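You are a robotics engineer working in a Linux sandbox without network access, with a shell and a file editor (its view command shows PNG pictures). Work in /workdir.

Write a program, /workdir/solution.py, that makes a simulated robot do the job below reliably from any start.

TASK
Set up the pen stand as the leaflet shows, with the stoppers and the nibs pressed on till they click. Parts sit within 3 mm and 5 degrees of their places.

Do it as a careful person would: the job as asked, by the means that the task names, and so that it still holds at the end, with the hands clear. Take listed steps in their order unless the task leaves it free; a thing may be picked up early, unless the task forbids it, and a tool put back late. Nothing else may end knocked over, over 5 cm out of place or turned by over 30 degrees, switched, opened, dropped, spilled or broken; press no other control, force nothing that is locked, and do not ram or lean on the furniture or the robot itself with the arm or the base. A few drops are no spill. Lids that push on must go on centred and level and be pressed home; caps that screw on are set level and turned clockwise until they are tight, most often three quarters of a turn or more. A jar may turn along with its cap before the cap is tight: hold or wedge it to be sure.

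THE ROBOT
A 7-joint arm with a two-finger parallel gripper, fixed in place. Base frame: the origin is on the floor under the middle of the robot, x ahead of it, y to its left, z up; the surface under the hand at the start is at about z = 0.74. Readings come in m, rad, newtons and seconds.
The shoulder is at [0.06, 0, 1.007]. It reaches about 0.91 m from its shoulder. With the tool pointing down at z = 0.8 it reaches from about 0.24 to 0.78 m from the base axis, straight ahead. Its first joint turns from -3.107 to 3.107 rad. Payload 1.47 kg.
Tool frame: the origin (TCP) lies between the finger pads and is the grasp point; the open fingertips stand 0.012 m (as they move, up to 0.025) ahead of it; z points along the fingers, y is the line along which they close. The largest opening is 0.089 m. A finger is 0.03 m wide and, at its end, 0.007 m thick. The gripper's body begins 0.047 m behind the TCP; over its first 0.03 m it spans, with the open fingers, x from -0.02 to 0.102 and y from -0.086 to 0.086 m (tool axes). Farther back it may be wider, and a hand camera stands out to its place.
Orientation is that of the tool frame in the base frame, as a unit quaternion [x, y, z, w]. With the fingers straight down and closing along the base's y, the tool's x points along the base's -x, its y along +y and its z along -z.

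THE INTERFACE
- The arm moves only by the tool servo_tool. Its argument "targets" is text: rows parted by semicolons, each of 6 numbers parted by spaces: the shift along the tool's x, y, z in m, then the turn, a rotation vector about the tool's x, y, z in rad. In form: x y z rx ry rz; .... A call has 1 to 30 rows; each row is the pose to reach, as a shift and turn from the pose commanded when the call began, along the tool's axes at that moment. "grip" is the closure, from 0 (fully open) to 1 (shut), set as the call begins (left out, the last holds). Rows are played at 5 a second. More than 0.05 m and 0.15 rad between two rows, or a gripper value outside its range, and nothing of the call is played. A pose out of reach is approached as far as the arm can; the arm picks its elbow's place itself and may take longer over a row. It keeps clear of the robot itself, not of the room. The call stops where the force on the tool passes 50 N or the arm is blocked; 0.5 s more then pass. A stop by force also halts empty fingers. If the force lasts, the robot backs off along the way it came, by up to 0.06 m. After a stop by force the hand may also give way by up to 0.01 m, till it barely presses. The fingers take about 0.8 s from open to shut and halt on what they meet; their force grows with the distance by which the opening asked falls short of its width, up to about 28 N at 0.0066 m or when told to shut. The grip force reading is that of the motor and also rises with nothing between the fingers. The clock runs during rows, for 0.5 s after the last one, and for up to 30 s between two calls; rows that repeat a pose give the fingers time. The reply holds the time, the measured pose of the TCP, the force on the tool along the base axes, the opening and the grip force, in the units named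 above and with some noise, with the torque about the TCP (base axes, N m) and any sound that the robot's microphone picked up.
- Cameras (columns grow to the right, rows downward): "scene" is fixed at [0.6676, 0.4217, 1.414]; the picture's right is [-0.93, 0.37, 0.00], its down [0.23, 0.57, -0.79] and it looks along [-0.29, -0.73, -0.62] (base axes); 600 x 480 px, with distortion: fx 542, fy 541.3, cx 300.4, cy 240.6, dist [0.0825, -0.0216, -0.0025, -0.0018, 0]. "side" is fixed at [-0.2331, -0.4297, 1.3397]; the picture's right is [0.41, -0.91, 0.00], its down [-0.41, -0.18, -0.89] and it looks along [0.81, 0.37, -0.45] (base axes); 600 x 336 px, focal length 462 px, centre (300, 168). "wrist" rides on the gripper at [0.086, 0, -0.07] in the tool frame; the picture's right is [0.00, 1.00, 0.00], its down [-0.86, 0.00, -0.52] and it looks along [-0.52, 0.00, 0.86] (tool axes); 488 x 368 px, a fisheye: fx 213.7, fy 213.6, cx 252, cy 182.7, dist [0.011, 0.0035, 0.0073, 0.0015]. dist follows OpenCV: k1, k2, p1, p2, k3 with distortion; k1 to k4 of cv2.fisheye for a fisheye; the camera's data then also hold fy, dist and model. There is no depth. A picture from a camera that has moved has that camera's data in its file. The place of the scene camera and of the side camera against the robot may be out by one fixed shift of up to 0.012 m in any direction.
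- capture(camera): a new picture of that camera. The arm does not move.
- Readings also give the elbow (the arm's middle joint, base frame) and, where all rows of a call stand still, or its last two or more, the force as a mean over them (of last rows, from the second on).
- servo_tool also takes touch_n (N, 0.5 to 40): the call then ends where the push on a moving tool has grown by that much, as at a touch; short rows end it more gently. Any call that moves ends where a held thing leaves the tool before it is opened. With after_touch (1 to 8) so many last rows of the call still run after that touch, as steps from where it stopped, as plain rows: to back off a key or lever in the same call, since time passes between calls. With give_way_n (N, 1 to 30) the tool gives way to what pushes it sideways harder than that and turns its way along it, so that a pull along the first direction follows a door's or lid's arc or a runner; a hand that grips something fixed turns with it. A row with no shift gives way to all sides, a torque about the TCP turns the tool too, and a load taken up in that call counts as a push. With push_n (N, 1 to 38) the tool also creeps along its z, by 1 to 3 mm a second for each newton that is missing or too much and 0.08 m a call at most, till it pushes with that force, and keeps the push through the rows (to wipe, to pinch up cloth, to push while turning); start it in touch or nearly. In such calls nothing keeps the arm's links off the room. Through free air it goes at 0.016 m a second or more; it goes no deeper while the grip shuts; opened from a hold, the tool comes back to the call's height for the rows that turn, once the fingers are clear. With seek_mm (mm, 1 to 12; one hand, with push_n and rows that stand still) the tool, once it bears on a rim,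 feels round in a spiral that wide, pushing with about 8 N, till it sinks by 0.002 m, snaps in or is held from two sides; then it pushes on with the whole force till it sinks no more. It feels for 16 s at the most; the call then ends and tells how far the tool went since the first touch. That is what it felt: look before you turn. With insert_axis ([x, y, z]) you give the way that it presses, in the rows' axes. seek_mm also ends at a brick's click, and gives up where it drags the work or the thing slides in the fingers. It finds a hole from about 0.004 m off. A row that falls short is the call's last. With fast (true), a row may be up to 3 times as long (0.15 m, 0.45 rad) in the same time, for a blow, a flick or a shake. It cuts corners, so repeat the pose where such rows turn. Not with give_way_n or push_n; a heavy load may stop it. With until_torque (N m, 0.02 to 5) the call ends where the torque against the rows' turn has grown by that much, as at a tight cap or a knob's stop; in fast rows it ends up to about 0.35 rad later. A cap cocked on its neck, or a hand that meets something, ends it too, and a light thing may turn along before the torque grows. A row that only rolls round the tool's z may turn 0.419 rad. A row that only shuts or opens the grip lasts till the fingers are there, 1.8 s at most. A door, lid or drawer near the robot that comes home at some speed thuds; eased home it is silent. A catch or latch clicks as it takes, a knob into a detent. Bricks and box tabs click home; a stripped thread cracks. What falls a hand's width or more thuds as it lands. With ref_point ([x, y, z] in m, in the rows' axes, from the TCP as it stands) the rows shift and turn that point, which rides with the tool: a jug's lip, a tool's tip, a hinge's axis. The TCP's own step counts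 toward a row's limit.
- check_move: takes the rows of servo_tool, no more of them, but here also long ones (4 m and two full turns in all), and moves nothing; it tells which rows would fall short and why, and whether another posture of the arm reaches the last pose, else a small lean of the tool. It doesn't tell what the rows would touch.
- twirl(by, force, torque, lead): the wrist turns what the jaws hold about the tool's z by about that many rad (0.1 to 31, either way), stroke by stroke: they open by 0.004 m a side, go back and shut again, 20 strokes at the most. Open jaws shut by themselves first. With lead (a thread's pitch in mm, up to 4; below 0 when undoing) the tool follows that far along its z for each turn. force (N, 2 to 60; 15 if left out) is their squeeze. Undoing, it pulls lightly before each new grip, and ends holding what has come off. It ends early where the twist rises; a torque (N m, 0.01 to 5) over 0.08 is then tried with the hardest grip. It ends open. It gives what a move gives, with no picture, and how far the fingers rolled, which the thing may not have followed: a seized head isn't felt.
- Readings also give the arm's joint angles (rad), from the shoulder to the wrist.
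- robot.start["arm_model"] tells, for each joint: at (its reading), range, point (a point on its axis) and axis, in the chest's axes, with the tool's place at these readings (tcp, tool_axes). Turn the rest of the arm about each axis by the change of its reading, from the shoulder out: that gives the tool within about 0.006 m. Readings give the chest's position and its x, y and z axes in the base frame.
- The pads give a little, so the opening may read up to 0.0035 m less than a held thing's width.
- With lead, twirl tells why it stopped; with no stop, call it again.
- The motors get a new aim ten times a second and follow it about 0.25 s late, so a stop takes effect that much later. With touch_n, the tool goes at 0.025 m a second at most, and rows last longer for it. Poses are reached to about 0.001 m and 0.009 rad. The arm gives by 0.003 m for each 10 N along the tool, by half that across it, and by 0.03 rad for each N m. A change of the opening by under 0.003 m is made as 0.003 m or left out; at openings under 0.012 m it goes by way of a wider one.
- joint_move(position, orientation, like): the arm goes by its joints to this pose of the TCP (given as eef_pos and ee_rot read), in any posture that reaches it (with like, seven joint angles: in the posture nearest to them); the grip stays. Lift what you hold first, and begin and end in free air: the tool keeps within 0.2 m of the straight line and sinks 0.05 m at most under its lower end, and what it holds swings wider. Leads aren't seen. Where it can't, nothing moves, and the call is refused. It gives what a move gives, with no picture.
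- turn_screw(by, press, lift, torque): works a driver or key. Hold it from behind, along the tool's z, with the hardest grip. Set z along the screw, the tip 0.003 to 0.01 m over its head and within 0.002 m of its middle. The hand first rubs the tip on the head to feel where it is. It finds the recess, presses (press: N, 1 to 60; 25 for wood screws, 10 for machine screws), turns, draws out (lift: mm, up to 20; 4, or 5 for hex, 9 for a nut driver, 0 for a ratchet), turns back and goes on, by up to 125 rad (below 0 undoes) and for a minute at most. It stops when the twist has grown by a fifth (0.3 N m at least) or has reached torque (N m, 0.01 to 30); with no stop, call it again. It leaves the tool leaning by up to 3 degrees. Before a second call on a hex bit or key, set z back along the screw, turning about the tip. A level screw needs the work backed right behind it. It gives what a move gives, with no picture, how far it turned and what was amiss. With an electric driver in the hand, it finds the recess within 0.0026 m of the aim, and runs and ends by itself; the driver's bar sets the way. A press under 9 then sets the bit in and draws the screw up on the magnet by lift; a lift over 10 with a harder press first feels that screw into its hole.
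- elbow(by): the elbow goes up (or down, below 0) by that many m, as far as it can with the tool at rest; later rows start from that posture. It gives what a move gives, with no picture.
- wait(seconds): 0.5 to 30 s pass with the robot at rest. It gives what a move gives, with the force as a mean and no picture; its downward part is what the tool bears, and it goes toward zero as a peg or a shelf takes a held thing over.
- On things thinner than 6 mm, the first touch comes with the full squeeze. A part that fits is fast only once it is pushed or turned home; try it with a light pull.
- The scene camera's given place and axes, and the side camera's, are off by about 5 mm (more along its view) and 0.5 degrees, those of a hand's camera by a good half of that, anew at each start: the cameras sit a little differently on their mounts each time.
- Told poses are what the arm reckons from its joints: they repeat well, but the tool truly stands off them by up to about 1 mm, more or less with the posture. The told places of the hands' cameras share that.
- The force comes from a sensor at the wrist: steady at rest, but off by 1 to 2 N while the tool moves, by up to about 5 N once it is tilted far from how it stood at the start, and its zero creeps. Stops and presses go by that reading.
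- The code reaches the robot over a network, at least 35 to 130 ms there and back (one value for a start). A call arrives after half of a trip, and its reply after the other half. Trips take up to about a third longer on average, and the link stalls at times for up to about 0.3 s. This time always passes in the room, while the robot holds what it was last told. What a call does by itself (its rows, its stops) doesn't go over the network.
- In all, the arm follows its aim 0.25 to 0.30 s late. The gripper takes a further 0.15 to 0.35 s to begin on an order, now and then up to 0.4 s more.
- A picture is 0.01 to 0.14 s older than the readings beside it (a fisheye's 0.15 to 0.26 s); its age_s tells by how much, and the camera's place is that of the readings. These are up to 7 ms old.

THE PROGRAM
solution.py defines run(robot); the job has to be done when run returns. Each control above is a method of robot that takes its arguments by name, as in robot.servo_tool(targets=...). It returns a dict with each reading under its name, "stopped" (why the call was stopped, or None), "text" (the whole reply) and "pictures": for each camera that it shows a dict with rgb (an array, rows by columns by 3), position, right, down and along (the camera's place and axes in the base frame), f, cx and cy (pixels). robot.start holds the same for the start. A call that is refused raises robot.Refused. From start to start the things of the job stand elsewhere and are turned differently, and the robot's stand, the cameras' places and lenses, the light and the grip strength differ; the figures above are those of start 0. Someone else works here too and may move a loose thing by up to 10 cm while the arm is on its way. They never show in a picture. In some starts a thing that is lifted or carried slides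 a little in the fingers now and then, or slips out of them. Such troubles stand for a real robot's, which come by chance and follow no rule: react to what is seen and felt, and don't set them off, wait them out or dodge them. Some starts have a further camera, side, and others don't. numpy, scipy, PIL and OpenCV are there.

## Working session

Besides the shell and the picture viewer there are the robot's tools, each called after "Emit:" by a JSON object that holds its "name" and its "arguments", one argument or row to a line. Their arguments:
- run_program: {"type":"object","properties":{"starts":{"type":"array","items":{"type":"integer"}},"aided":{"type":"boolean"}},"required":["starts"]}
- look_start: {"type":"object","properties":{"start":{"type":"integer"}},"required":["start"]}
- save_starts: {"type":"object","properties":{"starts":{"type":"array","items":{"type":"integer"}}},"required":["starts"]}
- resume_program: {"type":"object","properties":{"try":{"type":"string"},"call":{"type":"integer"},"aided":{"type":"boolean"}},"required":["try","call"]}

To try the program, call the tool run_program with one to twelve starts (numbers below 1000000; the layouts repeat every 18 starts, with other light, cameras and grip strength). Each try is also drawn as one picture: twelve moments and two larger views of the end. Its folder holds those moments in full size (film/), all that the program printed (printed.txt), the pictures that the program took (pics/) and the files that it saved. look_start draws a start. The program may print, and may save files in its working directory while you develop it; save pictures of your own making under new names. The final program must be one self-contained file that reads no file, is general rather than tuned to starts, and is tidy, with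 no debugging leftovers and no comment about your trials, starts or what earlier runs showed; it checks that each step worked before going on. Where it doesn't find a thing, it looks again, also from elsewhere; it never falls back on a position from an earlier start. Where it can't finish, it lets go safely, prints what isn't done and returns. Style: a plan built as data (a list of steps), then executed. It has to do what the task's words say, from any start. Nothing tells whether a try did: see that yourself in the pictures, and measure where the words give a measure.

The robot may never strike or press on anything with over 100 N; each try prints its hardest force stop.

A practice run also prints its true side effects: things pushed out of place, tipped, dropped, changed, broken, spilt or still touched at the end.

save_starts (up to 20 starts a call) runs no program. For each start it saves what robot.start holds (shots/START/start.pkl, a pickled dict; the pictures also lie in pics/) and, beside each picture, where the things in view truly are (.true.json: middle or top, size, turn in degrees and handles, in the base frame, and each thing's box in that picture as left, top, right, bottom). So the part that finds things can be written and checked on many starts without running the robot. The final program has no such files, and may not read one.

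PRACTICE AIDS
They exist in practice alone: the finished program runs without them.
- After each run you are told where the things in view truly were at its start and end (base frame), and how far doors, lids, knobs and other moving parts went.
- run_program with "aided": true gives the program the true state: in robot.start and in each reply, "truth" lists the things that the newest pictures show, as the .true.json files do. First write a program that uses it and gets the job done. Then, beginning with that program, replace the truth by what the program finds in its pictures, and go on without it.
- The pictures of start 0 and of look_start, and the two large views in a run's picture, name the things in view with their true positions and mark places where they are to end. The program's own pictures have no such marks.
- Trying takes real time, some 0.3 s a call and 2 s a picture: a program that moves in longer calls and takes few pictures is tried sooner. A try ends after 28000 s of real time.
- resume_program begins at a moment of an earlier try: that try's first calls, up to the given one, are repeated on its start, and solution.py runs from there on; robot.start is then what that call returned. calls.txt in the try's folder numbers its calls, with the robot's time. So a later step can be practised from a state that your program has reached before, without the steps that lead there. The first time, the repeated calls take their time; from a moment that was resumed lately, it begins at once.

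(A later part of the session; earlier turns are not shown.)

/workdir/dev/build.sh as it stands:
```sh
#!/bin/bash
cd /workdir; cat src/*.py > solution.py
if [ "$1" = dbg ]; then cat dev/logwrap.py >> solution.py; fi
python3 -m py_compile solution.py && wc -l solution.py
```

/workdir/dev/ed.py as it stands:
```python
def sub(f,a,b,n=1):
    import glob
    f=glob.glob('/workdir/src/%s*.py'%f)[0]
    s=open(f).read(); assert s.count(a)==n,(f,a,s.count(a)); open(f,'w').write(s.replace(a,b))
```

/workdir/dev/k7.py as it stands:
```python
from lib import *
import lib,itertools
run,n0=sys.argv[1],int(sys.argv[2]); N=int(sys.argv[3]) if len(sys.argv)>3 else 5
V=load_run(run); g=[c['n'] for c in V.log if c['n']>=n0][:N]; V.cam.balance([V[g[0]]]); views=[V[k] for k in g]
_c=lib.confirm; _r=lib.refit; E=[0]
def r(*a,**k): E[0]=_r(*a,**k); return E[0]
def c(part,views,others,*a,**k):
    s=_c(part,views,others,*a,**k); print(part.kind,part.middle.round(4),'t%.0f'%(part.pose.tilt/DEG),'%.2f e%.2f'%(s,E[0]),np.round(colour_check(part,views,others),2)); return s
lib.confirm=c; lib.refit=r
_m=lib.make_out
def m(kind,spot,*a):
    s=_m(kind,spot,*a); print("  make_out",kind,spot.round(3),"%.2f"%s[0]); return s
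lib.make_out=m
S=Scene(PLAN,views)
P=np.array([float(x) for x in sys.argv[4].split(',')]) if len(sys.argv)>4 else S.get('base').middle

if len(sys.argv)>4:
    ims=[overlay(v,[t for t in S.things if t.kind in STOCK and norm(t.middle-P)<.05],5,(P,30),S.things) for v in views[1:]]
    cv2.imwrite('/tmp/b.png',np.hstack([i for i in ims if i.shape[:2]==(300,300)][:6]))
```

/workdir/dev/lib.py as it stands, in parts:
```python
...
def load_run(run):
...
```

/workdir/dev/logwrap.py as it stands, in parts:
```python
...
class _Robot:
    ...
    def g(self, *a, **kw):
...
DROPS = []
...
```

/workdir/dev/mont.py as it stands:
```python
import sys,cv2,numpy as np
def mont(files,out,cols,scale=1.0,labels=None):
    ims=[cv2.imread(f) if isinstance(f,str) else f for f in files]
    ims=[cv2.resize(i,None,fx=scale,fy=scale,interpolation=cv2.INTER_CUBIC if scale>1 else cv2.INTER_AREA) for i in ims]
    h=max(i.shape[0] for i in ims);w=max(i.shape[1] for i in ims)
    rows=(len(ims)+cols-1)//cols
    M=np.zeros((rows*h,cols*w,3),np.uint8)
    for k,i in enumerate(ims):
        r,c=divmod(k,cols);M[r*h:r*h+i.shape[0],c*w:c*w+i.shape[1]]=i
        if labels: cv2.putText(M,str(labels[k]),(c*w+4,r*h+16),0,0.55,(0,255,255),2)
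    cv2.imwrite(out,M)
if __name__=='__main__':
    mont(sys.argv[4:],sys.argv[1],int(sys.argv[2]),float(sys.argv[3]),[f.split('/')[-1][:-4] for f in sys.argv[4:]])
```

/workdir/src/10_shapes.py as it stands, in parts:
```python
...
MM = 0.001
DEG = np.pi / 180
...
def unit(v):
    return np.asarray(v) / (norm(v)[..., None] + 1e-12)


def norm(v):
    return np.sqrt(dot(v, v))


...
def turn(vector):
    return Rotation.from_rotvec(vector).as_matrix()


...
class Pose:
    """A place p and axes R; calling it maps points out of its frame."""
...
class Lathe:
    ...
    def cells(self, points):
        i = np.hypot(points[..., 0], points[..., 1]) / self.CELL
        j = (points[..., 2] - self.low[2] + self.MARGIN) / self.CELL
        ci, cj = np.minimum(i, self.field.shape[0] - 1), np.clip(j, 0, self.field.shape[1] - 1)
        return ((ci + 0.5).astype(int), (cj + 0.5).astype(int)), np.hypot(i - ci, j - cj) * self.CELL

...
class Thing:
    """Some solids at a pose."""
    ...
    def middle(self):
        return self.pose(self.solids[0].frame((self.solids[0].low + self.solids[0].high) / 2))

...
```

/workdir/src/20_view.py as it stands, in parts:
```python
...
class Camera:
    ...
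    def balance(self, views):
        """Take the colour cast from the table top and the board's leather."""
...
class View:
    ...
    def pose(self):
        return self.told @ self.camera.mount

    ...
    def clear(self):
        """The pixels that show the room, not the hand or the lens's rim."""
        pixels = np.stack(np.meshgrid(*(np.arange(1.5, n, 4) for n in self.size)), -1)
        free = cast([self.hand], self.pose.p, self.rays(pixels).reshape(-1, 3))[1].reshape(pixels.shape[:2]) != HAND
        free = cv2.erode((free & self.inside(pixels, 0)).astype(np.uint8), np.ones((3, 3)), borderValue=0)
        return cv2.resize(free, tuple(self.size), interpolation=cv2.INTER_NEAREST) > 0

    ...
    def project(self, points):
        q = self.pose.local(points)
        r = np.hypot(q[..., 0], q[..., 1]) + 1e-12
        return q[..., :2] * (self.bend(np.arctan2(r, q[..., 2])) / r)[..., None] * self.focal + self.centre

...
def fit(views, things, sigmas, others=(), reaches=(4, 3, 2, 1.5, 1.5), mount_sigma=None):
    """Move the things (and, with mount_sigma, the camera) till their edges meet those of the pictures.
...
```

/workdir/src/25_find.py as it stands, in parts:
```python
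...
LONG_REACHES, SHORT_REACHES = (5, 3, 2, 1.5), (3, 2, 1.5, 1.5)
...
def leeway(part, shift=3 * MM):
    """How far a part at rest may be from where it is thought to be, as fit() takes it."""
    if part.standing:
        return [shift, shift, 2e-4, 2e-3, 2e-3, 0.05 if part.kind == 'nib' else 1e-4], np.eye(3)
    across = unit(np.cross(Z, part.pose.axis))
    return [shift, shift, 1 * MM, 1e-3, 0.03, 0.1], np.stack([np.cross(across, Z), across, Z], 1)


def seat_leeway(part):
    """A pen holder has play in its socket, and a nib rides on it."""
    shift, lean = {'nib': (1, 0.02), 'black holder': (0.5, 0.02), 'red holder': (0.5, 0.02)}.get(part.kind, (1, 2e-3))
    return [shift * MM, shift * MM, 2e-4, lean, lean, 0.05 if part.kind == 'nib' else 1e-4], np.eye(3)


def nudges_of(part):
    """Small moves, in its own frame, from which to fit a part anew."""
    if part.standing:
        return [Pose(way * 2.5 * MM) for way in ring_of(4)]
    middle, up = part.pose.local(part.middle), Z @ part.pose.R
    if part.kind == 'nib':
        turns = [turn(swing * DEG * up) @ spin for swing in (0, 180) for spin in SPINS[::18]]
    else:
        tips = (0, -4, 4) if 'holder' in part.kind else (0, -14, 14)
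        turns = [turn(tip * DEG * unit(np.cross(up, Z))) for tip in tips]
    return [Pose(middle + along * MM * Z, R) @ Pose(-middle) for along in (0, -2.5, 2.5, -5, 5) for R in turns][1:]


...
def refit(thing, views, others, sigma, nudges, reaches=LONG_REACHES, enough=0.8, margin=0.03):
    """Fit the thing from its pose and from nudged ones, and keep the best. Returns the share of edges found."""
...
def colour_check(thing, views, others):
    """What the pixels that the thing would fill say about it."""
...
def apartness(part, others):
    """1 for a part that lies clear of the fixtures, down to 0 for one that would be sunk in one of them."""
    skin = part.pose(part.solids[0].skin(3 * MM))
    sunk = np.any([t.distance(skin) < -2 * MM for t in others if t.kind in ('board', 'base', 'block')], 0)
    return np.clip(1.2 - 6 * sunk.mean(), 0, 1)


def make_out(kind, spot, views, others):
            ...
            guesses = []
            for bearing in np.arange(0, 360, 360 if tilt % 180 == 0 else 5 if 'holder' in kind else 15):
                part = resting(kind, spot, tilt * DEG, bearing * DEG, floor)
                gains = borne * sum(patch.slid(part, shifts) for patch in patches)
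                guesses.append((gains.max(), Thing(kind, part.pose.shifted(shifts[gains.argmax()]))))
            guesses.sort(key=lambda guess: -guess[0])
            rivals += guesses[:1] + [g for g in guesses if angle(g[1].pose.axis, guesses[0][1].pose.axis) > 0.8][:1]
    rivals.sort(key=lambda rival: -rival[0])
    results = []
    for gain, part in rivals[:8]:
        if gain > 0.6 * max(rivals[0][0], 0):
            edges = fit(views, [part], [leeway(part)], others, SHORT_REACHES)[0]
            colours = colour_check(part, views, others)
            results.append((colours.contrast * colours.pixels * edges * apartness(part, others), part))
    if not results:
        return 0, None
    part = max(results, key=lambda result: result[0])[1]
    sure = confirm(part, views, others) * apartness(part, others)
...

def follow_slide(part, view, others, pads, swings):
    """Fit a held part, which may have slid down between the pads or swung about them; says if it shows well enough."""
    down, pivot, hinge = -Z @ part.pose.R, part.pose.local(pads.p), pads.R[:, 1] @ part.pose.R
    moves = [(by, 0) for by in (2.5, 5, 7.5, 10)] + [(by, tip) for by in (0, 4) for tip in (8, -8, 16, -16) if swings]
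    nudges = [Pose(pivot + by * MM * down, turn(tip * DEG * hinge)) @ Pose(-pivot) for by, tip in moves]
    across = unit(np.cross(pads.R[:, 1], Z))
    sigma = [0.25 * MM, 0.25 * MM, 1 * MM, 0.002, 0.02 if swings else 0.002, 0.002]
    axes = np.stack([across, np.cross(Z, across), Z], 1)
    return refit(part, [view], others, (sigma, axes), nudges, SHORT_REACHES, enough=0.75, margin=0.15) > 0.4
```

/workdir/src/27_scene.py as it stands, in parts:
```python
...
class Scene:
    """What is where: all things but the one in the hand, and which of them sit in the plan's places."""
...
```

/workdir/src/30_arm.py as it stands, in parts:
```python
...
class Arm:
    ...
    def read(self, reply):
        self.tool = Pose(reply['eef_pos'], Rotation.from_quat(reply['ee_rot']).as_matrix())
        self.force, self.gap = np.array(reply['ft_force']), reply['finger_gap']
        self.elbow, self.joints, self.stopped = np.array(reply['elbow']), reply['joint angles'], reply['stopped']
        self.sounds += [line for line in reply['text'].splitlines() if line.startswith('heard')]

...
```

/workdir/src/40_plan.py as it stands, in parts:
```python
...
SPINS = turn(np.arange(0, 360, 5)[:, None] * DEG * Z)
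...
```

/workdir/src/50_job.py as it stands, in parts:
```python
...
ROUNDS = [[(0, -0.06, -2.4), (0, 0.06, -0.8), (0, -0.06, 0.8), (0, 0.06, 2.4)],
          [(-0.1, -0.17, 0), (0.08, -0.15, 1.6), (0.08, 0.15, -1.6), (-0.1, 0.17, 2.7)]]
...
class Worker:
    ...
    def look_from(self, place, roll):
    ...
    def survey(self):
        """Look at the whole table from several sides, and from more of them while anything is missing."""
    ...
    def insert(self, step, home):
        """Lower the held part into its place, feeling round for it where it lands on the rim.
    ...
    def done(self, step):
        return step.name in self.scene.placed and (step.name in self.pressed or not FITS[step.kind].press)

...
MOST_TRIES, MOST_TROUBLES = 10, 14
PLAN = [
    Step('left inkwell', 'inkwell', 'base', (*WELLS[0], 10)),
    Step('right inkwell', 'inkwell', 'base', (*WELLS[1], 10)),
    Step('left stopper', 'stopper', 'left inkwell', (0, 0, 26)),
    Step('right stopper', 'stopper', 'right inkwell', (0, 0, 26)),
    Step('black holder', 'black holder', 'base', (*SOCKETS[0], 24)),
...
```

View /tmp/a.png

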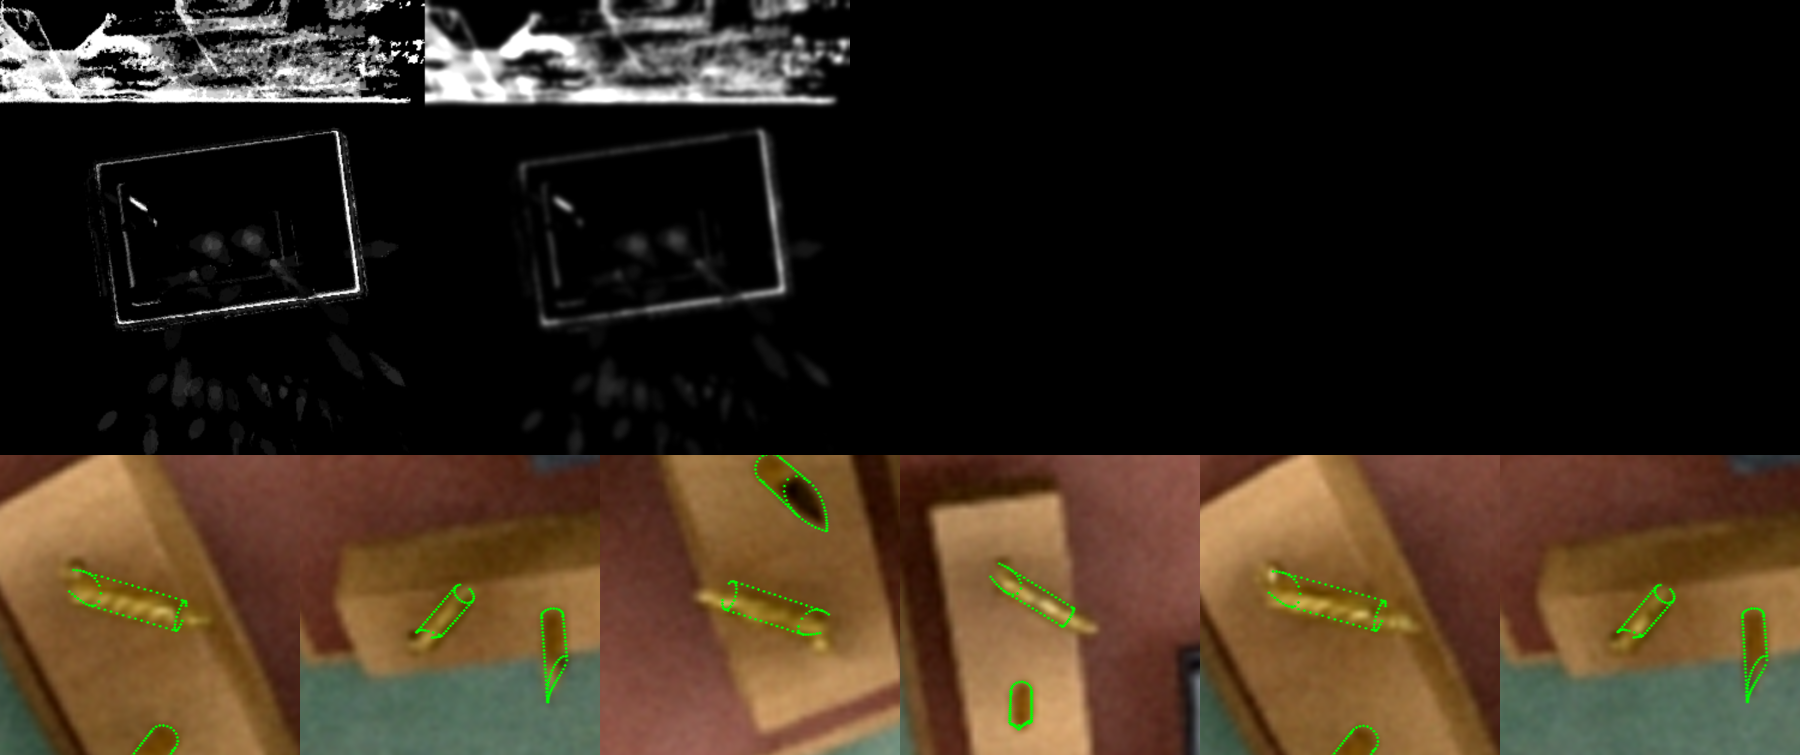

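```bash
cd /workdir && python3 - <<'E'
import sys,re; sys.path.insert(0,'dev')
from ed import sub
s=open('src/25_find.py').read()
a=s.index('    results = []\n    for gain, part in rivals[:8]'); b=s.index('def follow_slide(')
s=s[:a]+'''    part = likeliest([part for gain, part in rivals[:8] if gain >= 0.6 * rivals[0][0]] or [rivals[0][1]], views, others)
    if apartness(part, others) * colour_check(part, views, others).contrast < 0.05:
        return 0, None
    sure = confirm(part, views, others) * apartness(part, others)
    colours = colour_check(part, views, others)
    return sure * np.sqrt(colours.suits) * np.clip(colours.contrast / (0.2 if kind == 'nib' else 0.35), 0, 1), part


def likeliest(rivals, views, others):
    """Fit rival guesses at one part; returns the one that accounts for most in the pictures."""
    def merit(part):
        edges = fit(views, [part], [leeway(part)], others, SHORT_REACHES)[0]
        colours = colour_check(part, views, others)
        return colours.contrast * colours.pixels * edges * apartness(part, others)

    return max(rivals, key=merit)


def confirm(part, views, others, seated=False, nudges=()):
    """Fit a part where it is expected; returns how sure it is that the part is there, from 0 to 1."""
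    others = [thing for thing in others if thing is not part]
    sigma, nudges = (seat_leeway(part), nudges) if seated else (leeway(part), nudges_of(part))
    if part.kind == 'nib' and not part.standing:
        part.pose, nudges = likeliest([Thing('nib', part.pose @ n) for n in (Pose(), *nudges)], views, others).pose, ()
    edges = refit(part, views, others, sigma, nudges, SHORT_REACHES)
    colours = colour_check(part, views, others)
    return edges * np.sqrt(colours.suits) * colours.novelty * np.clip(1 + seated * colours.contrast, 0, 1)


'''+s[b:]
open('src/25_find.py','w').write(s)
sub('25','''    if part.kind == 'nib':
        turns = [turn(swing * DEG * up) @ spin for swing in (0, 180) for spin in SPINS[::18]]
    else:
        tips = (0, -4, 4) if 'holder' in part.kind else (0, -14, 14)
        turns = [turn(tip * DEG * unit(np.cross(up, Z))) for tip in tips]
    return [Pose(middle + along * MM * Z, R) @ Pose(-middle) for along in (0, -2.5, 2.5, -5, 5) for R in turns][1:]
''','''    if part.kind == 'nib':
        shifts, turns = (0, -4, 4), [turn(swing * DEG * up) @ spin for swing in (0, 180) for spin in SPINS[::18]]
    else:
        tips = (0, -4, 4) if 'holder' in part.kind else (0, -14, 14)
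        shifts, turns = (0, -2.5, 2.5, -5, 5), [turn(tip * DEG * unit(np.cross(up, Z))) for tip in tips]
    return [Pose(middle + along * MM * Z, R) @ Pose(-middle) for along in shifts for R in turns][1:]
''')
E
cat > dev/k9.py <<'E'
from lib import *
import lib
run,n0=sys.argv[1],int(sys.argv[2]); N=int(sys.argv[3])
V=load_run(run); g=[c['n'] for c in V.log if c['n']>=n0][:N]; V.cam.balance([V[g[0]]]); views=[V[k] for k in g]
_g=lib.gaussian_filter; ims=[]
def G(a,*k):
    r=_g(a,*k)
    if a.ndim==2: ims.append(np.hstack([a,r])); print(r.max(),r.shape)
    return r
lib.gaussian_filter=G
S=Scene(PLAN,views)
cv2.imwrite('/tmp/a.png',cv2.resize((ims[-1]*2000).clip(0,255).astype(np.uint8),None,fx=1.3,fy=1.3))
E
python3 dev/k7.py 020_start87 178 9 .5,.096,.784 | tail -2; python3 dev/k9.py 020_start79 285 9; python3 -c "
import cv2,numpy as np
a,b=cv2.imread('/tmp/a.png'),cv2.imread('/tmp/b.png');  w=max(a.shape[1],b.shape[1]); p=lambda i:cv2.copyMakeBorder(i,0,0,0,w-i.shape[1],0); cv2.imwrite('/tmp/a.png',np.vstack([p(a),p(b)]))"
```

```text
  make_out nib [0.556 0.413 0.753] 0.00
  make_out nib [0.482 0.419 0.753] 0.00
0.21127857025983976 (410, 375)
```

View /tmp/a.png

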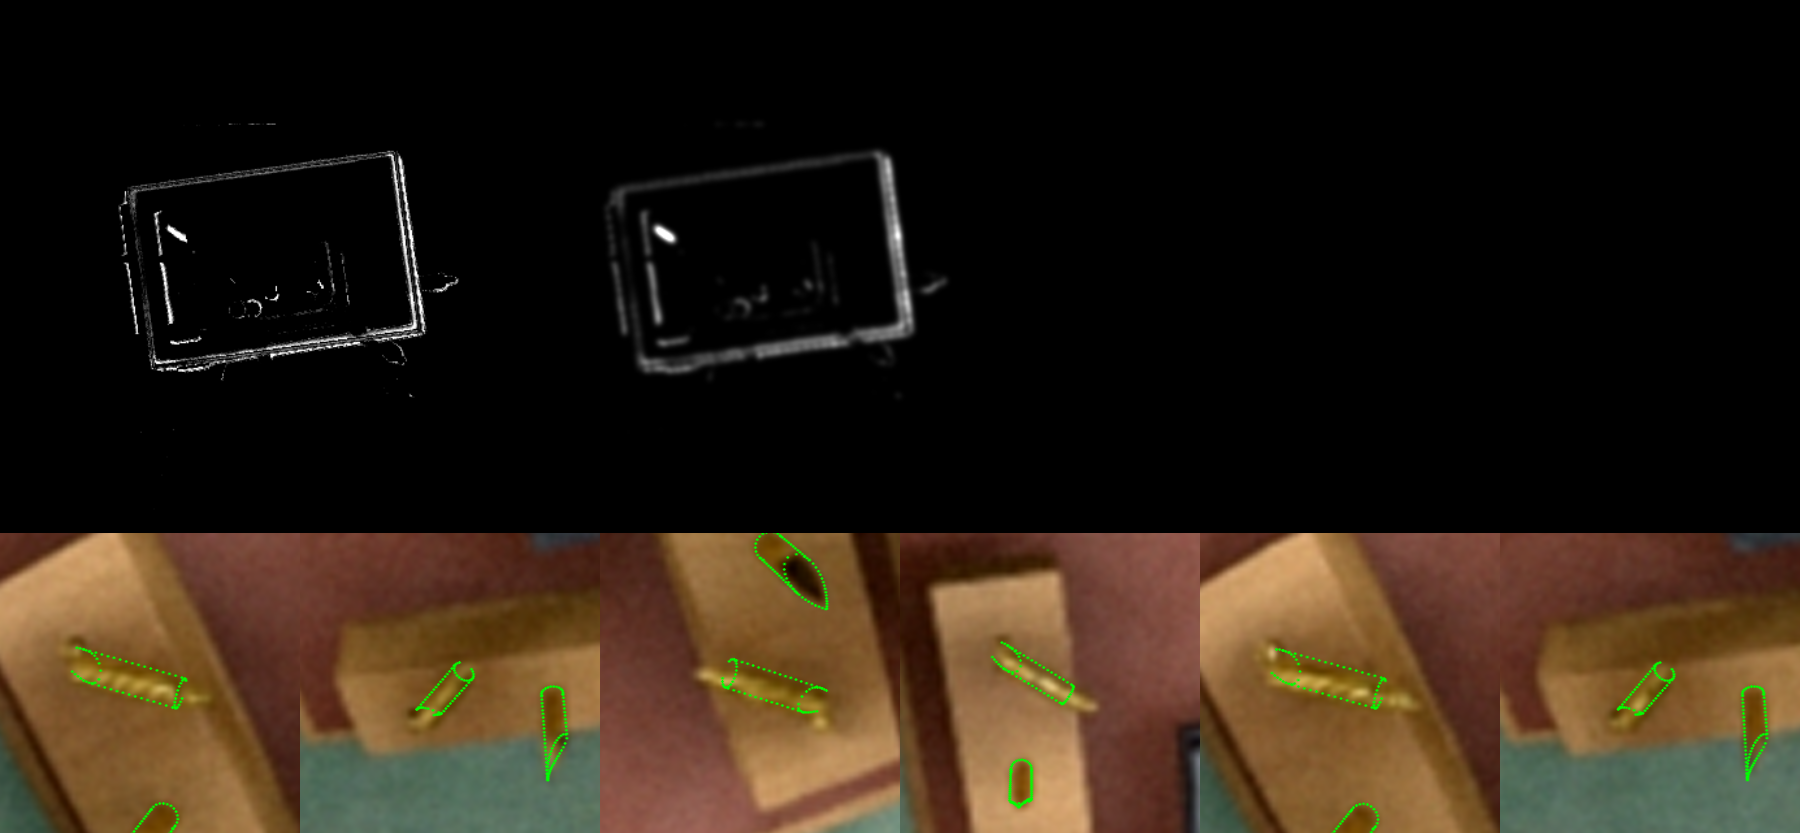

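```bash
cd /workdir && python3 - <<'E'
import sys,re; sys.path.insert(0,'dev')
from ed import sub
sub('25','''    return [shift, shift, 1 * MM, 1e-3, 0.03, 0.1], np.stack([np.cross(across, Z), across, Z], 1)
''','''    height, tip = (0.05 * MM, 2e-3) if part.kind == 'nib' else (1 * MM, 0.03)
    return [shift, shift, height, 1e-3, tip, 0.1], np.stack([np.cross(across, Z), across, Z], 1)
''')
E
for a in "020_start87 178 9 .5,.096,.784" "020_start79 285 9 .564,.211,.784" "019_start55 357 5 .687,.208,.778" "018_start45 305 5 .771,.102,.744"; do python3 dev/k7.py $a | grep -B1 make_out | head -2; cp /tmp/b.png /tmp/b_${a:9:2}.png; done;  python3 -c "
import cv2,numpy as np
I=[cv2.imread('/tmp/b_%d.png'%k)[:,:1200] for k in (87,79,55,45)];  w=1200; p=lambda i:cv2.copyMakeBorder(i,0,0,0,w-i.shape[1],0); cv2.imwrite('/tmp/a.png',np.vstack([p(a) for a in I]))"
```

```text
nib [0.4996 0.095  0.7838] t90 0.66 e0.68 [  0.96   0.34   0.99 562.  ]
  make_out nib [0.499 0.094 0.783] 0.65
nib [0.5635 0.2111 0.7838] t90 0.59 e0.61 [  0.99   0.37   0.98 546.  ]
  make_out nib [0.562 0.207 0.783] 0.59
nib [0.6873 0.2086 0.7776] t90 0.78 e0.81 [  0.97   0.92   0.99 497.  ]
  make_out nib [0.68  0.213 0.777] 0.77
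nib [0.7699 0.1033 0.7438] t90 0.81 e0.84 [  0.93   0.72   1.   355.  ]
  make_out nib [0.775 0.111 0.743] 0.78
```

View /tmp/a.png

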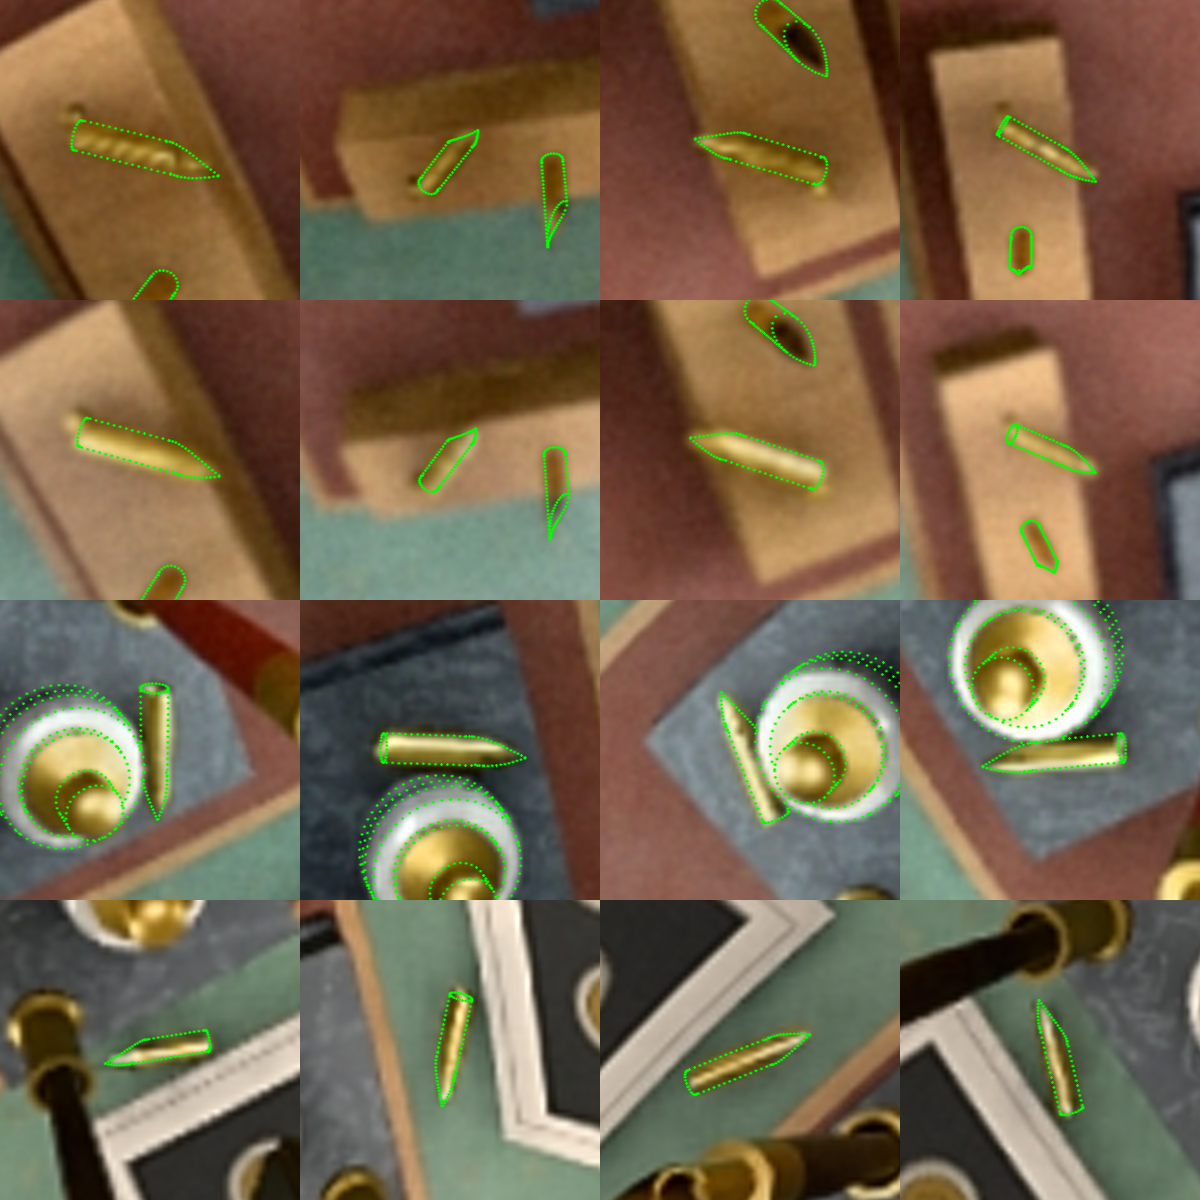

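```bash
cd /workdir && python3 - <<'E'
import sys,re; sys.path.insert(0,'dev')
from ed import sub
sub('50','''        tries = dict.fromkeys(self.plan, 0)
        troubles, looked_over = 0, False
        while troubles < MOST_TROUBLES:
            try:
                if not self.fresh:
                    self.survey()
                    looked_over = True
                step = next((s for s in self.plan if s.on in self.scene.placed and not self.done(s) and tries[s] < MOST_TRIES), None)
                if step:
''','''        tries, troubles, looked_over = Counter(), Counter(), False
        while troubles[None] < MOST_TROUBLES:
            step = None
            try:
                if not self.fresh:
                    self.survey(troubles.total())
                    looked_over = True
                step = next((s for s in self.plan if s.on in self.scene.placed and not self.done(s)
                             and tries[s] < MOST_TRIES and troubles[s] < MOST_TROUBLES), None)
                if step:
''')
sub('50','troubles += 1','troubles[step] += 1')
sub('50','MOST_TRIES, MOST_TROUBLES = 10, 14','MOST_TRIES, MOST_TROUBLES = 14, 5')
sub('10','import namedtuple','import Counter, namedtuple')
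sub('50','''    def survey(self):
        """Look at the whole table from several sides, and from more of them while anything is missing."""
''','''    def survey(self, attempt):
        """Look at the table from several sides, and from more while anything is missing; no two attempts look alike."""
''')
sub('50','''        for stations in ROUNDS:
            for x, y, roll in stations:
                views += self.look_from((board.pose.p[0] + x, board.pose.p[1] + y, 0.965), roll)
''','''        middle = board.pose.p + turn(2.4 * attempt * Z) @ (min(0.012 * attempt, 0.04) * X)
        for stations in ROUNDS:
            for x, y, roll in stations:
                views += self.look_from((middle[0] + x, middle[1] + y, 0.965), roll)
''')
E
sed -i "s/^DROPS = .*/DROPS = ['holder', 'nib']/" dev/logwrap.py; dev/build.sh dbg
```

```text
1787 solution.py
```

Emit:
{"name": "run_program", "arguments": {
  "starts": [90,91,93,95,99,102],
  "aided": true
}}

```text
start 90: the program ran to its end; ended at 1057 s after 351 calls; force stops 0; side effects: none; picture: runs/021_start90/film.png
truly, at the start (base frame, m): slate stand base middle [0.592, -0.115, 0.779], turned 132.0 degrees; china inkwell middle [0.717, -0.08, 0.766], turned 95.0 degrees; black pen holder middle [0.453, -0.23, 0.82], turned 48.0 degrees; china inkwell middle [0.427, -0.035, 0.766], turned 60.0 degrees; red pen holder middle [0.49, -0.263, 0.82], turned 48.0 degrees; brass stopper middle [0.573, -0.245, 0.764], turned -41.0 degrees; gilt nib middle [0.379, -0.163, 0.799], turned -132.0 degrees; brass stopper middle [0.504, 0.003, 0.764], turned 4.0 degrees; gilt nib middle [0.416, -0.196, 0.799], turned -132.0 degrees; nib block middle [0.434, -0.213, 0.768], turned -132.0 degrees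; brown desk board middle [0.528, -0.102, 0.745], turned -132.0 degrees; leaflet middle [0.741, -0.335, 0.873], turned -124.0 degrees
truly, at the end (base frame, m): slate stand base middle [0.592, -0.115, 0.779], turned 132.0 degrees; china inkwell middle [0.583, -0.082, 0.776], turned 94.0 degrees; black pen holder middle [0.613, -0.182, 0.838], turned 62.0 degrees; china inkwell middle [0.624, -0.127, 0.776], turned 53.0 degrees; red pen holder middle [0.511, -0.137, 0.773], turned -168.0 degrees; brass stopper middle [0.624, -0.127, 0.8], turned -28.0 degrees; gilt nib middle [0.379, -0.163, 0.799], turned -132.0 degrees; brass stopper middle [0.583, -0.082, 0.8], turned -2.0 degrees; gilt nib middle [0.613, -0.182, 0.913], turned 133.0 degrees; brown desk board middle [0.528, -0.102, 0.745], turned -132.0 degrees; nib block middle [0.434, -0.213, 0.768], turned -132.0 degrees
Looking again: the inkwell is not where it was
Looking again: the red holder is no longer between the fingers
Looking again: no red holder is in sight
Looking again: no red holder is in sight
Looking again: no red holder is in sight
Looking again: no red holder is in sight
Not done: red holder, right nib

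start 91: the program ran to its end; ended at 738 s after 332 calls; force stops 0; side effects: none; picture: runs/021_start91/film.png
truly, at the start (base frame, m): slate stand base middle [0.66, 0.152, 0.779], turned 90.0 degrees; china inkwell middle [0.659, 0.279, 0.766], turned -174.0 degrees; black pen holder middle [0.647, 0.031, 0.82], turned 90.0 degrees; china inkwell middle [0.736, 0.304, 0.766], turned -48.0 degrees; red pen holder middle [0.697, 0.031, 0.82], turned 90.0 degrees; brass stopper middle [0.451, 0.336, 0.752], turned 71.0 degrees; gilt nib middle [0.547, 0.031, 0.799], turned -90.0 degrees; brass stopper middle [0.513, 0.153, 0.764], turned -179.0 degrees; gilt nib middle [0.597, 0.031, 0.799], turned -90.0 degrees; nib block middle [0.622, 0.031, 0.768], turned -90.0 degrees; brown desk board middle [0.617, 0.176, 0.745], turned -90.0 degrees
truly, at the end (base frame, m): slate stand base middle [0.66, 0.152, 0.779], turned 90.0 degrees; china inkwell middle [0.675, 0.122, 0.776], turned 172.0 degrees; black pen holder middle [0.629, 0.088, 0.838], turned 86.0 degrees; china inkwell middle [0.675, 0.182, 0.776], turned -21.0 degrees; red pen holder middle [0.629, 0.216, 0.838], turned 104.0 degrees; brass stopper middle [0.675, 0.182, 0.8], turned 180.0 degrees; gilt nib middle [0.584, 0.186, 0.754], turned -102.0 degrees; brass stopper middle [0.675, 0.122, 0.8], turned 175.0 degrees; gilt nib middle [0.629, 0.088, 0.913], turned 90.0 degrees; nib block middle [0.622, 0.029, 0.768], turned -91.0 degrees; brown desk board middle [0.617, 0.176, 0.745], turned -90.0 degrees
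Looking again: the black holder is no longer between the fingers
Looking again: the nib is no longer between the fingers
Looking again: no nib can be reached
Looking again: no nib can be reached
Looking again: no nib can be reached
Looking again: no nib can be reached
Not done: right nib

start 93: the program ran to its end; ended at 966 s after 338 calls; force stops 0; side effects: none; picture: runs/021_start93/film.png
truly, at the start (base frame, m): slate stand base middle [0.535, 0.233, 0.779], turned 7.0 degrees; china inkwell middle [0.382, 0.254, 0.766], turned -73.0 degrees; black pen holder middle [0.55, 0.141, 0.82], turned 100.0 degrees; china inkwell middle [0.483, 0.408, 0.766], turned -45.0 degrees; red pen holder middle [0.599, 0.15, 0.82], turned 100.0 degrees; brass stopper middle [0.395, 0.186, 0.764], turned -90.0 degrees; gilt nib middle [0.452, 0.124, 0.799], turned -80.0 degrees; brass stopper middle [0.426, 0.328, 0.764], turned -28.0 degrees; gilt nib middle [0.501, 0.133, 0.799], turned -80.0 degrees; nib block middle [0.525, 0.137, 0.768], turned -80.0 degrees; brown desk board middle [0.496, 0.279, 0.745], turned -80.0 degrees; leaflet middle [0.819, 0.191, 0.873], turned -94.0 degrees
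truly, at the end (base frame, m): slate stand base middle [0.534, 0.233, 0.779], turned 7.0 degrees; china inkwell middle [0.507, 0.213, 0.776], turned -88.0 degrees; black pen holder middle [0.53, 0.233, 0.78], turned 15.0 degrees; china inkwell middle [0.566, 0.22, 0.776], turned -85.0 degrees; red pen holder middle [0.594, 0.27, 0.838], turned 111.0 degrees; brass stopper middle [0.507, 0.213, 0.8], turned -94.0 degrees; gilt nib middle [0.594, 0.27, 0.913], turned 7.0 degrees; brass stopper middle [0.566, 0.22, 0.8], turned -51.0 degrees; gilt nib middle [0.523, 0.182, 0.779], turned -18.0 degrees; nib block middle [0.525, 0.136, 0.768], turned -80.0 degrees; brown desk board middle [0.496, 0.279, 0.745], turned -80.0 degrees; leaflet middle [0.819, 0.191, 0.873], turned -94.0 degrees
Looking again: the black holder is no longer between the fingers
Looking again: the black holder is not where it was
Looking again: no black holder is in sight
Looking again: no black holder is in sight
Looking again: no black holder is in sight
Looking again: the nib is no longer between the fingers
Not done: black holder, left nib

start 95: the program ran to its end; ended at 1044 s after 394 calls; force stops 0; side effects: none; picture: runs/021_start95/film.png
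truly, at the start (base frame, m): slate stand base middle [0.633, 0.28, 0.779], turned -62.0 degrees; china inkwell middle [0.491, 0.19, 0.766], turned 170.0 degrees; black pen holder middle [0.658, 0.051, 0.82], turned 97.0 degrees; china inkwell middle [0.497, 0.315, 0.766], turned 55.0 degrees; red pen holder middle [0.707, 0.057, 0.82], turned 97.0 degrees; brass stopper middle [0.506, 0.039, 0.764], turned 5.0 degrees; gilt nib middle [0.558, 0.04, 0.799], turned -83.0 degrees; brass stopper middle [0.557, 0.139, 0.764], turned -101.0 degrees; gilt nib middle [0.608, 0.046, 0.799], turned -83.0 degrees; brown desk board middle [0.611, 0.192, 0.745], turned -83.0 degrees; nib block middle [0.633, 0.048, 0.768], turned -83.0 degrees
truly, at the end (base frame, m): slate stand base middle [0.633, 0.28, 0.779], turned -62.0 degrees; china inkwell middle [0.632, 0.246, 0.776], turned 124.0 degrees; black pen holder middle [0.63, 0.351, 0.838], turned 122.0 degrees; china inkwell middle [0.605, 0.299, 0.776], turned 49.0 degrees; red pen holder middle [0.819, 0.194, 0.746], turned 5.0 degrees; brass stopper middle [0.632, 0.246, 0.8], turned 23.0 degrees; gilt nib middle [0.63, 0.351, 0.913], turned -62.0 degrees; brass stopper middle [0.605, 0.299, 0.8], turned -83.0 degrees; gilt nib middle [0.649, 0.331, 0.778], turned -58.0 degrees; nib block middle [0.632, 0.049, 0.768], turned -83.0 degrees; brown desk board middle [0.611, 0.192, 0.745], turned -83.0 degrees
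Looking again: the red holder is no longer between the fingers
Looking again: no red holder can be reached
Looking again: no red holder is in sight
Looking again: no red holder is in sight
Looking again: no red holder can be reached
Looking again: the nib is no longer between the fingers
Looking again: no nib can be reached
Not done: red holder, right nib

start 99: the program crashed; ended at 1279 s after 390 calls; force stops 0; side effects: none; picture: runs/021_start99/film.png
truly, at the start (base frame, m): slate stand base middle [0.652, 0.112, 0.779], turned -179.0 degrees; china inkwell middle [0.446, 0.227, 0.76], turned 105.0 degrees; black pen holder middle [0.653, 0.002, 0.82], turned 92.0 degrees; china inkwell middle [0.598, 0.316, 0.766], turned 18.0 degrees; red pen holder middle [0.703, 0.004, 0.82], turned 92.0 degrees; brass stopper middle [0.502, 0.142, 0.764], turned -51.0 degrees; gilt nib middle [0.553, 0.0, 0.799], turned -88.0 degrees; brass stopper middle [0.621, 0.235, 0.764], turned 27.0 degrees; gilt nib middle [0.603, 0.001, 0.799], turned -88.0 degrees; nib block middle [0.628, 0.002, 0.768], turned -88.0 degrees; brown desk board middle [0.618, 0.147, 0.745], turned -88.0 degrees
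truly, at the end (base frame, m): slate stand base middle [0.652, 0.111, 0.779], turned -179.0 degrees; china inkwell middle [0.621, 0.127, 0.776], turned -165.0 degrees; black pen holder middle [0.716, 0.083, 0.838], turned 108.0 degrees; china inkwell middle [0.682, 0.128, 0.776], turned -2.0 degrees; red pen holder middle [0.634, -0.064, 0.766], turned -132.0 degrees; brass stopper middle [0.621, 0.127, 0.8], turned -62.0 degrees; gilt nib middle [0.604, 0.022, 0.784], turned -75.0 degrees; brass stopper middle [0.682, 0.128, 0.8], turned 13.0 degrees; gilt nib middle [0.592, 0.006, 0.8], turned -91.0 degrees; nib block middle [0.624, 0.003, 0.768], turned -89.0 degrees; brown desk board middle [0.618, 0.147, 0.745], turned -88.0 degrees; leaflet middle [0.882, 0.27, 0.873], turned -90.0 degrees
Looking again: the red holder is no longer between the fingers
Looking again: no red holder is in sight
Looking again: no red holder is in sight
Looking again: no red holder is in sight
Looking again: no red holder is in sight
Looking again: the nib is not where it was
Looking again: the nib is no longer between the fingers
Looking again: the fingers met something over the nib
Traceback (most recent call last):
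  File "solution.py", line 1781, in run
    _run(_Robot(robot))
    ~~~~^^^^^^^^^^^^^^^
  File "solution.py", line 1670, in run
    undone = worker.work()
  File "solution.py", line 1625, in work
    self.advance(step)
    ~~~~~~~~~~~~^^^^^^
  File "solution.py", line 1728, in g
    r = f(self, *a, **kw)
  File "solution.py", line 1598, in advance
    if self.take(part, transfer) and not to_seat:
       ~~~~~~~~~^^^^^^^^^^^^^^^^
  File "solution.py", line 1733, in g
    if name in ('inspect_hold', 'take'): _log('hold', _v(self.hold.pose.p), _v(self.hold.pose.axis, 1, 3), _th(self.part))
                                                                                                           ~~~^^^^^^^^^^^
  File "solution.py", line 1685, in _th
    s = '%s@%s t%.1f h%.0f' % (t.kind, _v(t.middle), t.pose.tilt / DEG, heading(t.pose.R[:, 0] if t.standing else t.pose.axis) / DEG)
                               ^^^^^^
AttributeError: 'NoneType' object has no attribute 'kind'

start 102: the program ran to its end; ended at 819 s after 363 calls; force stops 0; side effects: none; picture: runs/021_start102/film.png
truly, at the start (base frame, m): slate stand base middle [0.639, 0.213, 0.779], turned -100.0 degrees; china inkwell middle [0.641, 0.377, 0.766], turned -96.0 degrees; black pen holder middle [0.609, 0.071, 0.82], turned 80.0 degrees; china inkwell middle [0.744, 0.342, 0.766], turned 174.0 degrees; red pen holder middle [0.658, 0.062, 0.82], turned 80.0 degrees; brass stopper middle [0.459, 0.376, 0.752], turned -75.0 degrees; gilt nib middle [0.51, 0.088, 0.799], turned -100.0 degrees; brass stopper middle [0.511, 0.163, 0.764], turned 104.0 degrees; gilt nib middle [0.559, 0.079, 0.799], turned -100.0 degrees; nib block middle [0.584, 0.075, 0.768], turned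 -100.0 degrees; clear pane middle [0.605, -0.395, 0.777], turned -90.0 degrees; clear pane middle [0.647, -0.395, 0.777], turned -90.0 degrees
truly, at the end (base frame, m): slate stand base middle [0.638, 0.213, 0.779], turned -100.0 degrees; china inkwell middle [0.628, 0.245, 0.776], turned -107.0 degrees; black pen holder middle [0.679, 0.27, 0.838], turned 100.0 degrees; china inkwell middle [0.617, 0.186, 0.776], turned -154.0 degrees; red pen holder middle [0.657, 0.144, 0.838], turned -157.0 degrees; brass stopper middle [0.617, 0.186, 0.8], turned -116.0 degrees; gilt nib middle [0.537, 0.114, 0.754], turned -109.0 degrees; brass stopper middle [0.628, 0.245, 0.8], turned 103.0 degrees; gilt nib middle [0.679, 0.27, 0.913], turned -100.0 degrees; nib block middle [0.584, 0.075, 0.768], turned -100.0 degrees; brown desk board middle [0.604, 0.219, 0.745], turned -100.0 degrees
Looking again: the red holder is no longer between the fingers
Looking again: the fingers met something over the red holder
Looking again: the nib is no longer between the fingers
Looking again: no nib can be reached
Looking again: no nib can be reached
Looking again: no nib can be reached
Looking again: no nib can be reached
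Not done: right nib
```

```bash
cd /workdir && grep -H "INJECTED" runs/021_*/trace.txt; head -1 runs/021_start90/trace.txt; cat > dev/m1.py <<'E'
from lib import *
rows=[]
for run,P in (('021_start90',(.511,-.137,.773)),('021_start93',(.53,.233,.78)),('021_start95',(.819,.194,.746)),('021_start99',(.634,-.064,.766)),('021_start91',(.584,.186,.754)),('021_start102',(.537,.114,.754))):
    V=load_run(run); g=[c['n'] for c in V.log if c['tag']=='survey'][-9:]; a=[]
    vs=sorted([V[n] for n in g if V[n].clear[V[n].cells(np.array(P))]],key=lambda v:norm(v.pose.p-P))[:3]
    for v in vs:
        c=v.project(np.array(P)).astype(int); h=80
        a.append(cv2.resize(cv2.copyMakeBorder(v.rgb[...,::-1].astype(np.uint8),h,h,h,h,0)[np.clip(c[1],0,368):,np.clip(c[0],0,488):][:2*h,:2*h],None,fx=2,fy=2,interpolation=cv2.INTER_CUBIC))
    rows.append(np.vstack(a))
cv2.imwrite('/tmp/a.png',np.hstack(rows))
E
python3 dev/m1.py
```

```text
runs/021_start102/trace.txt:   INJECTED DROP red holder (658.0 62.4 942.8)
runs/021_start102/trace.txt:   INJECTED DROP nib (509.2 87.7 904.4)
runs/021_start90/trace.txt:   INJECTED DROP red holder (496.4 -231.7 957.1)
runs/021_start91/trace.txt:   INJECTED DROP black holder (646.8 32.7 942.0)
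runs/021_start91/trace.txt:   INJECTED DROP nib (598.1 144.3 969.2)
runs/021_start93/trace.txt:   INJECTED DROP black holder (550.1 141.0 955.9)
runs/021_start93/trace.txt:   INJECTED DROP nib (536.9 185.6 968.8)
runs/021_start95/trace.txt:   INJECTED DROP red holder (696.4 172.1 957.2)
runs/021_start95/trace.txt:   INJECTED DROP nib (625.3 285.1 967.0)
runs/021_start99/trace.txt:   INJECTED DROP red holder (644.3 43.4 956.2)
runs/021_start99/trace.txt:   INJECTED DROP nib (561.3 4.9 968.8)
/workdir/runs/021_start90
```

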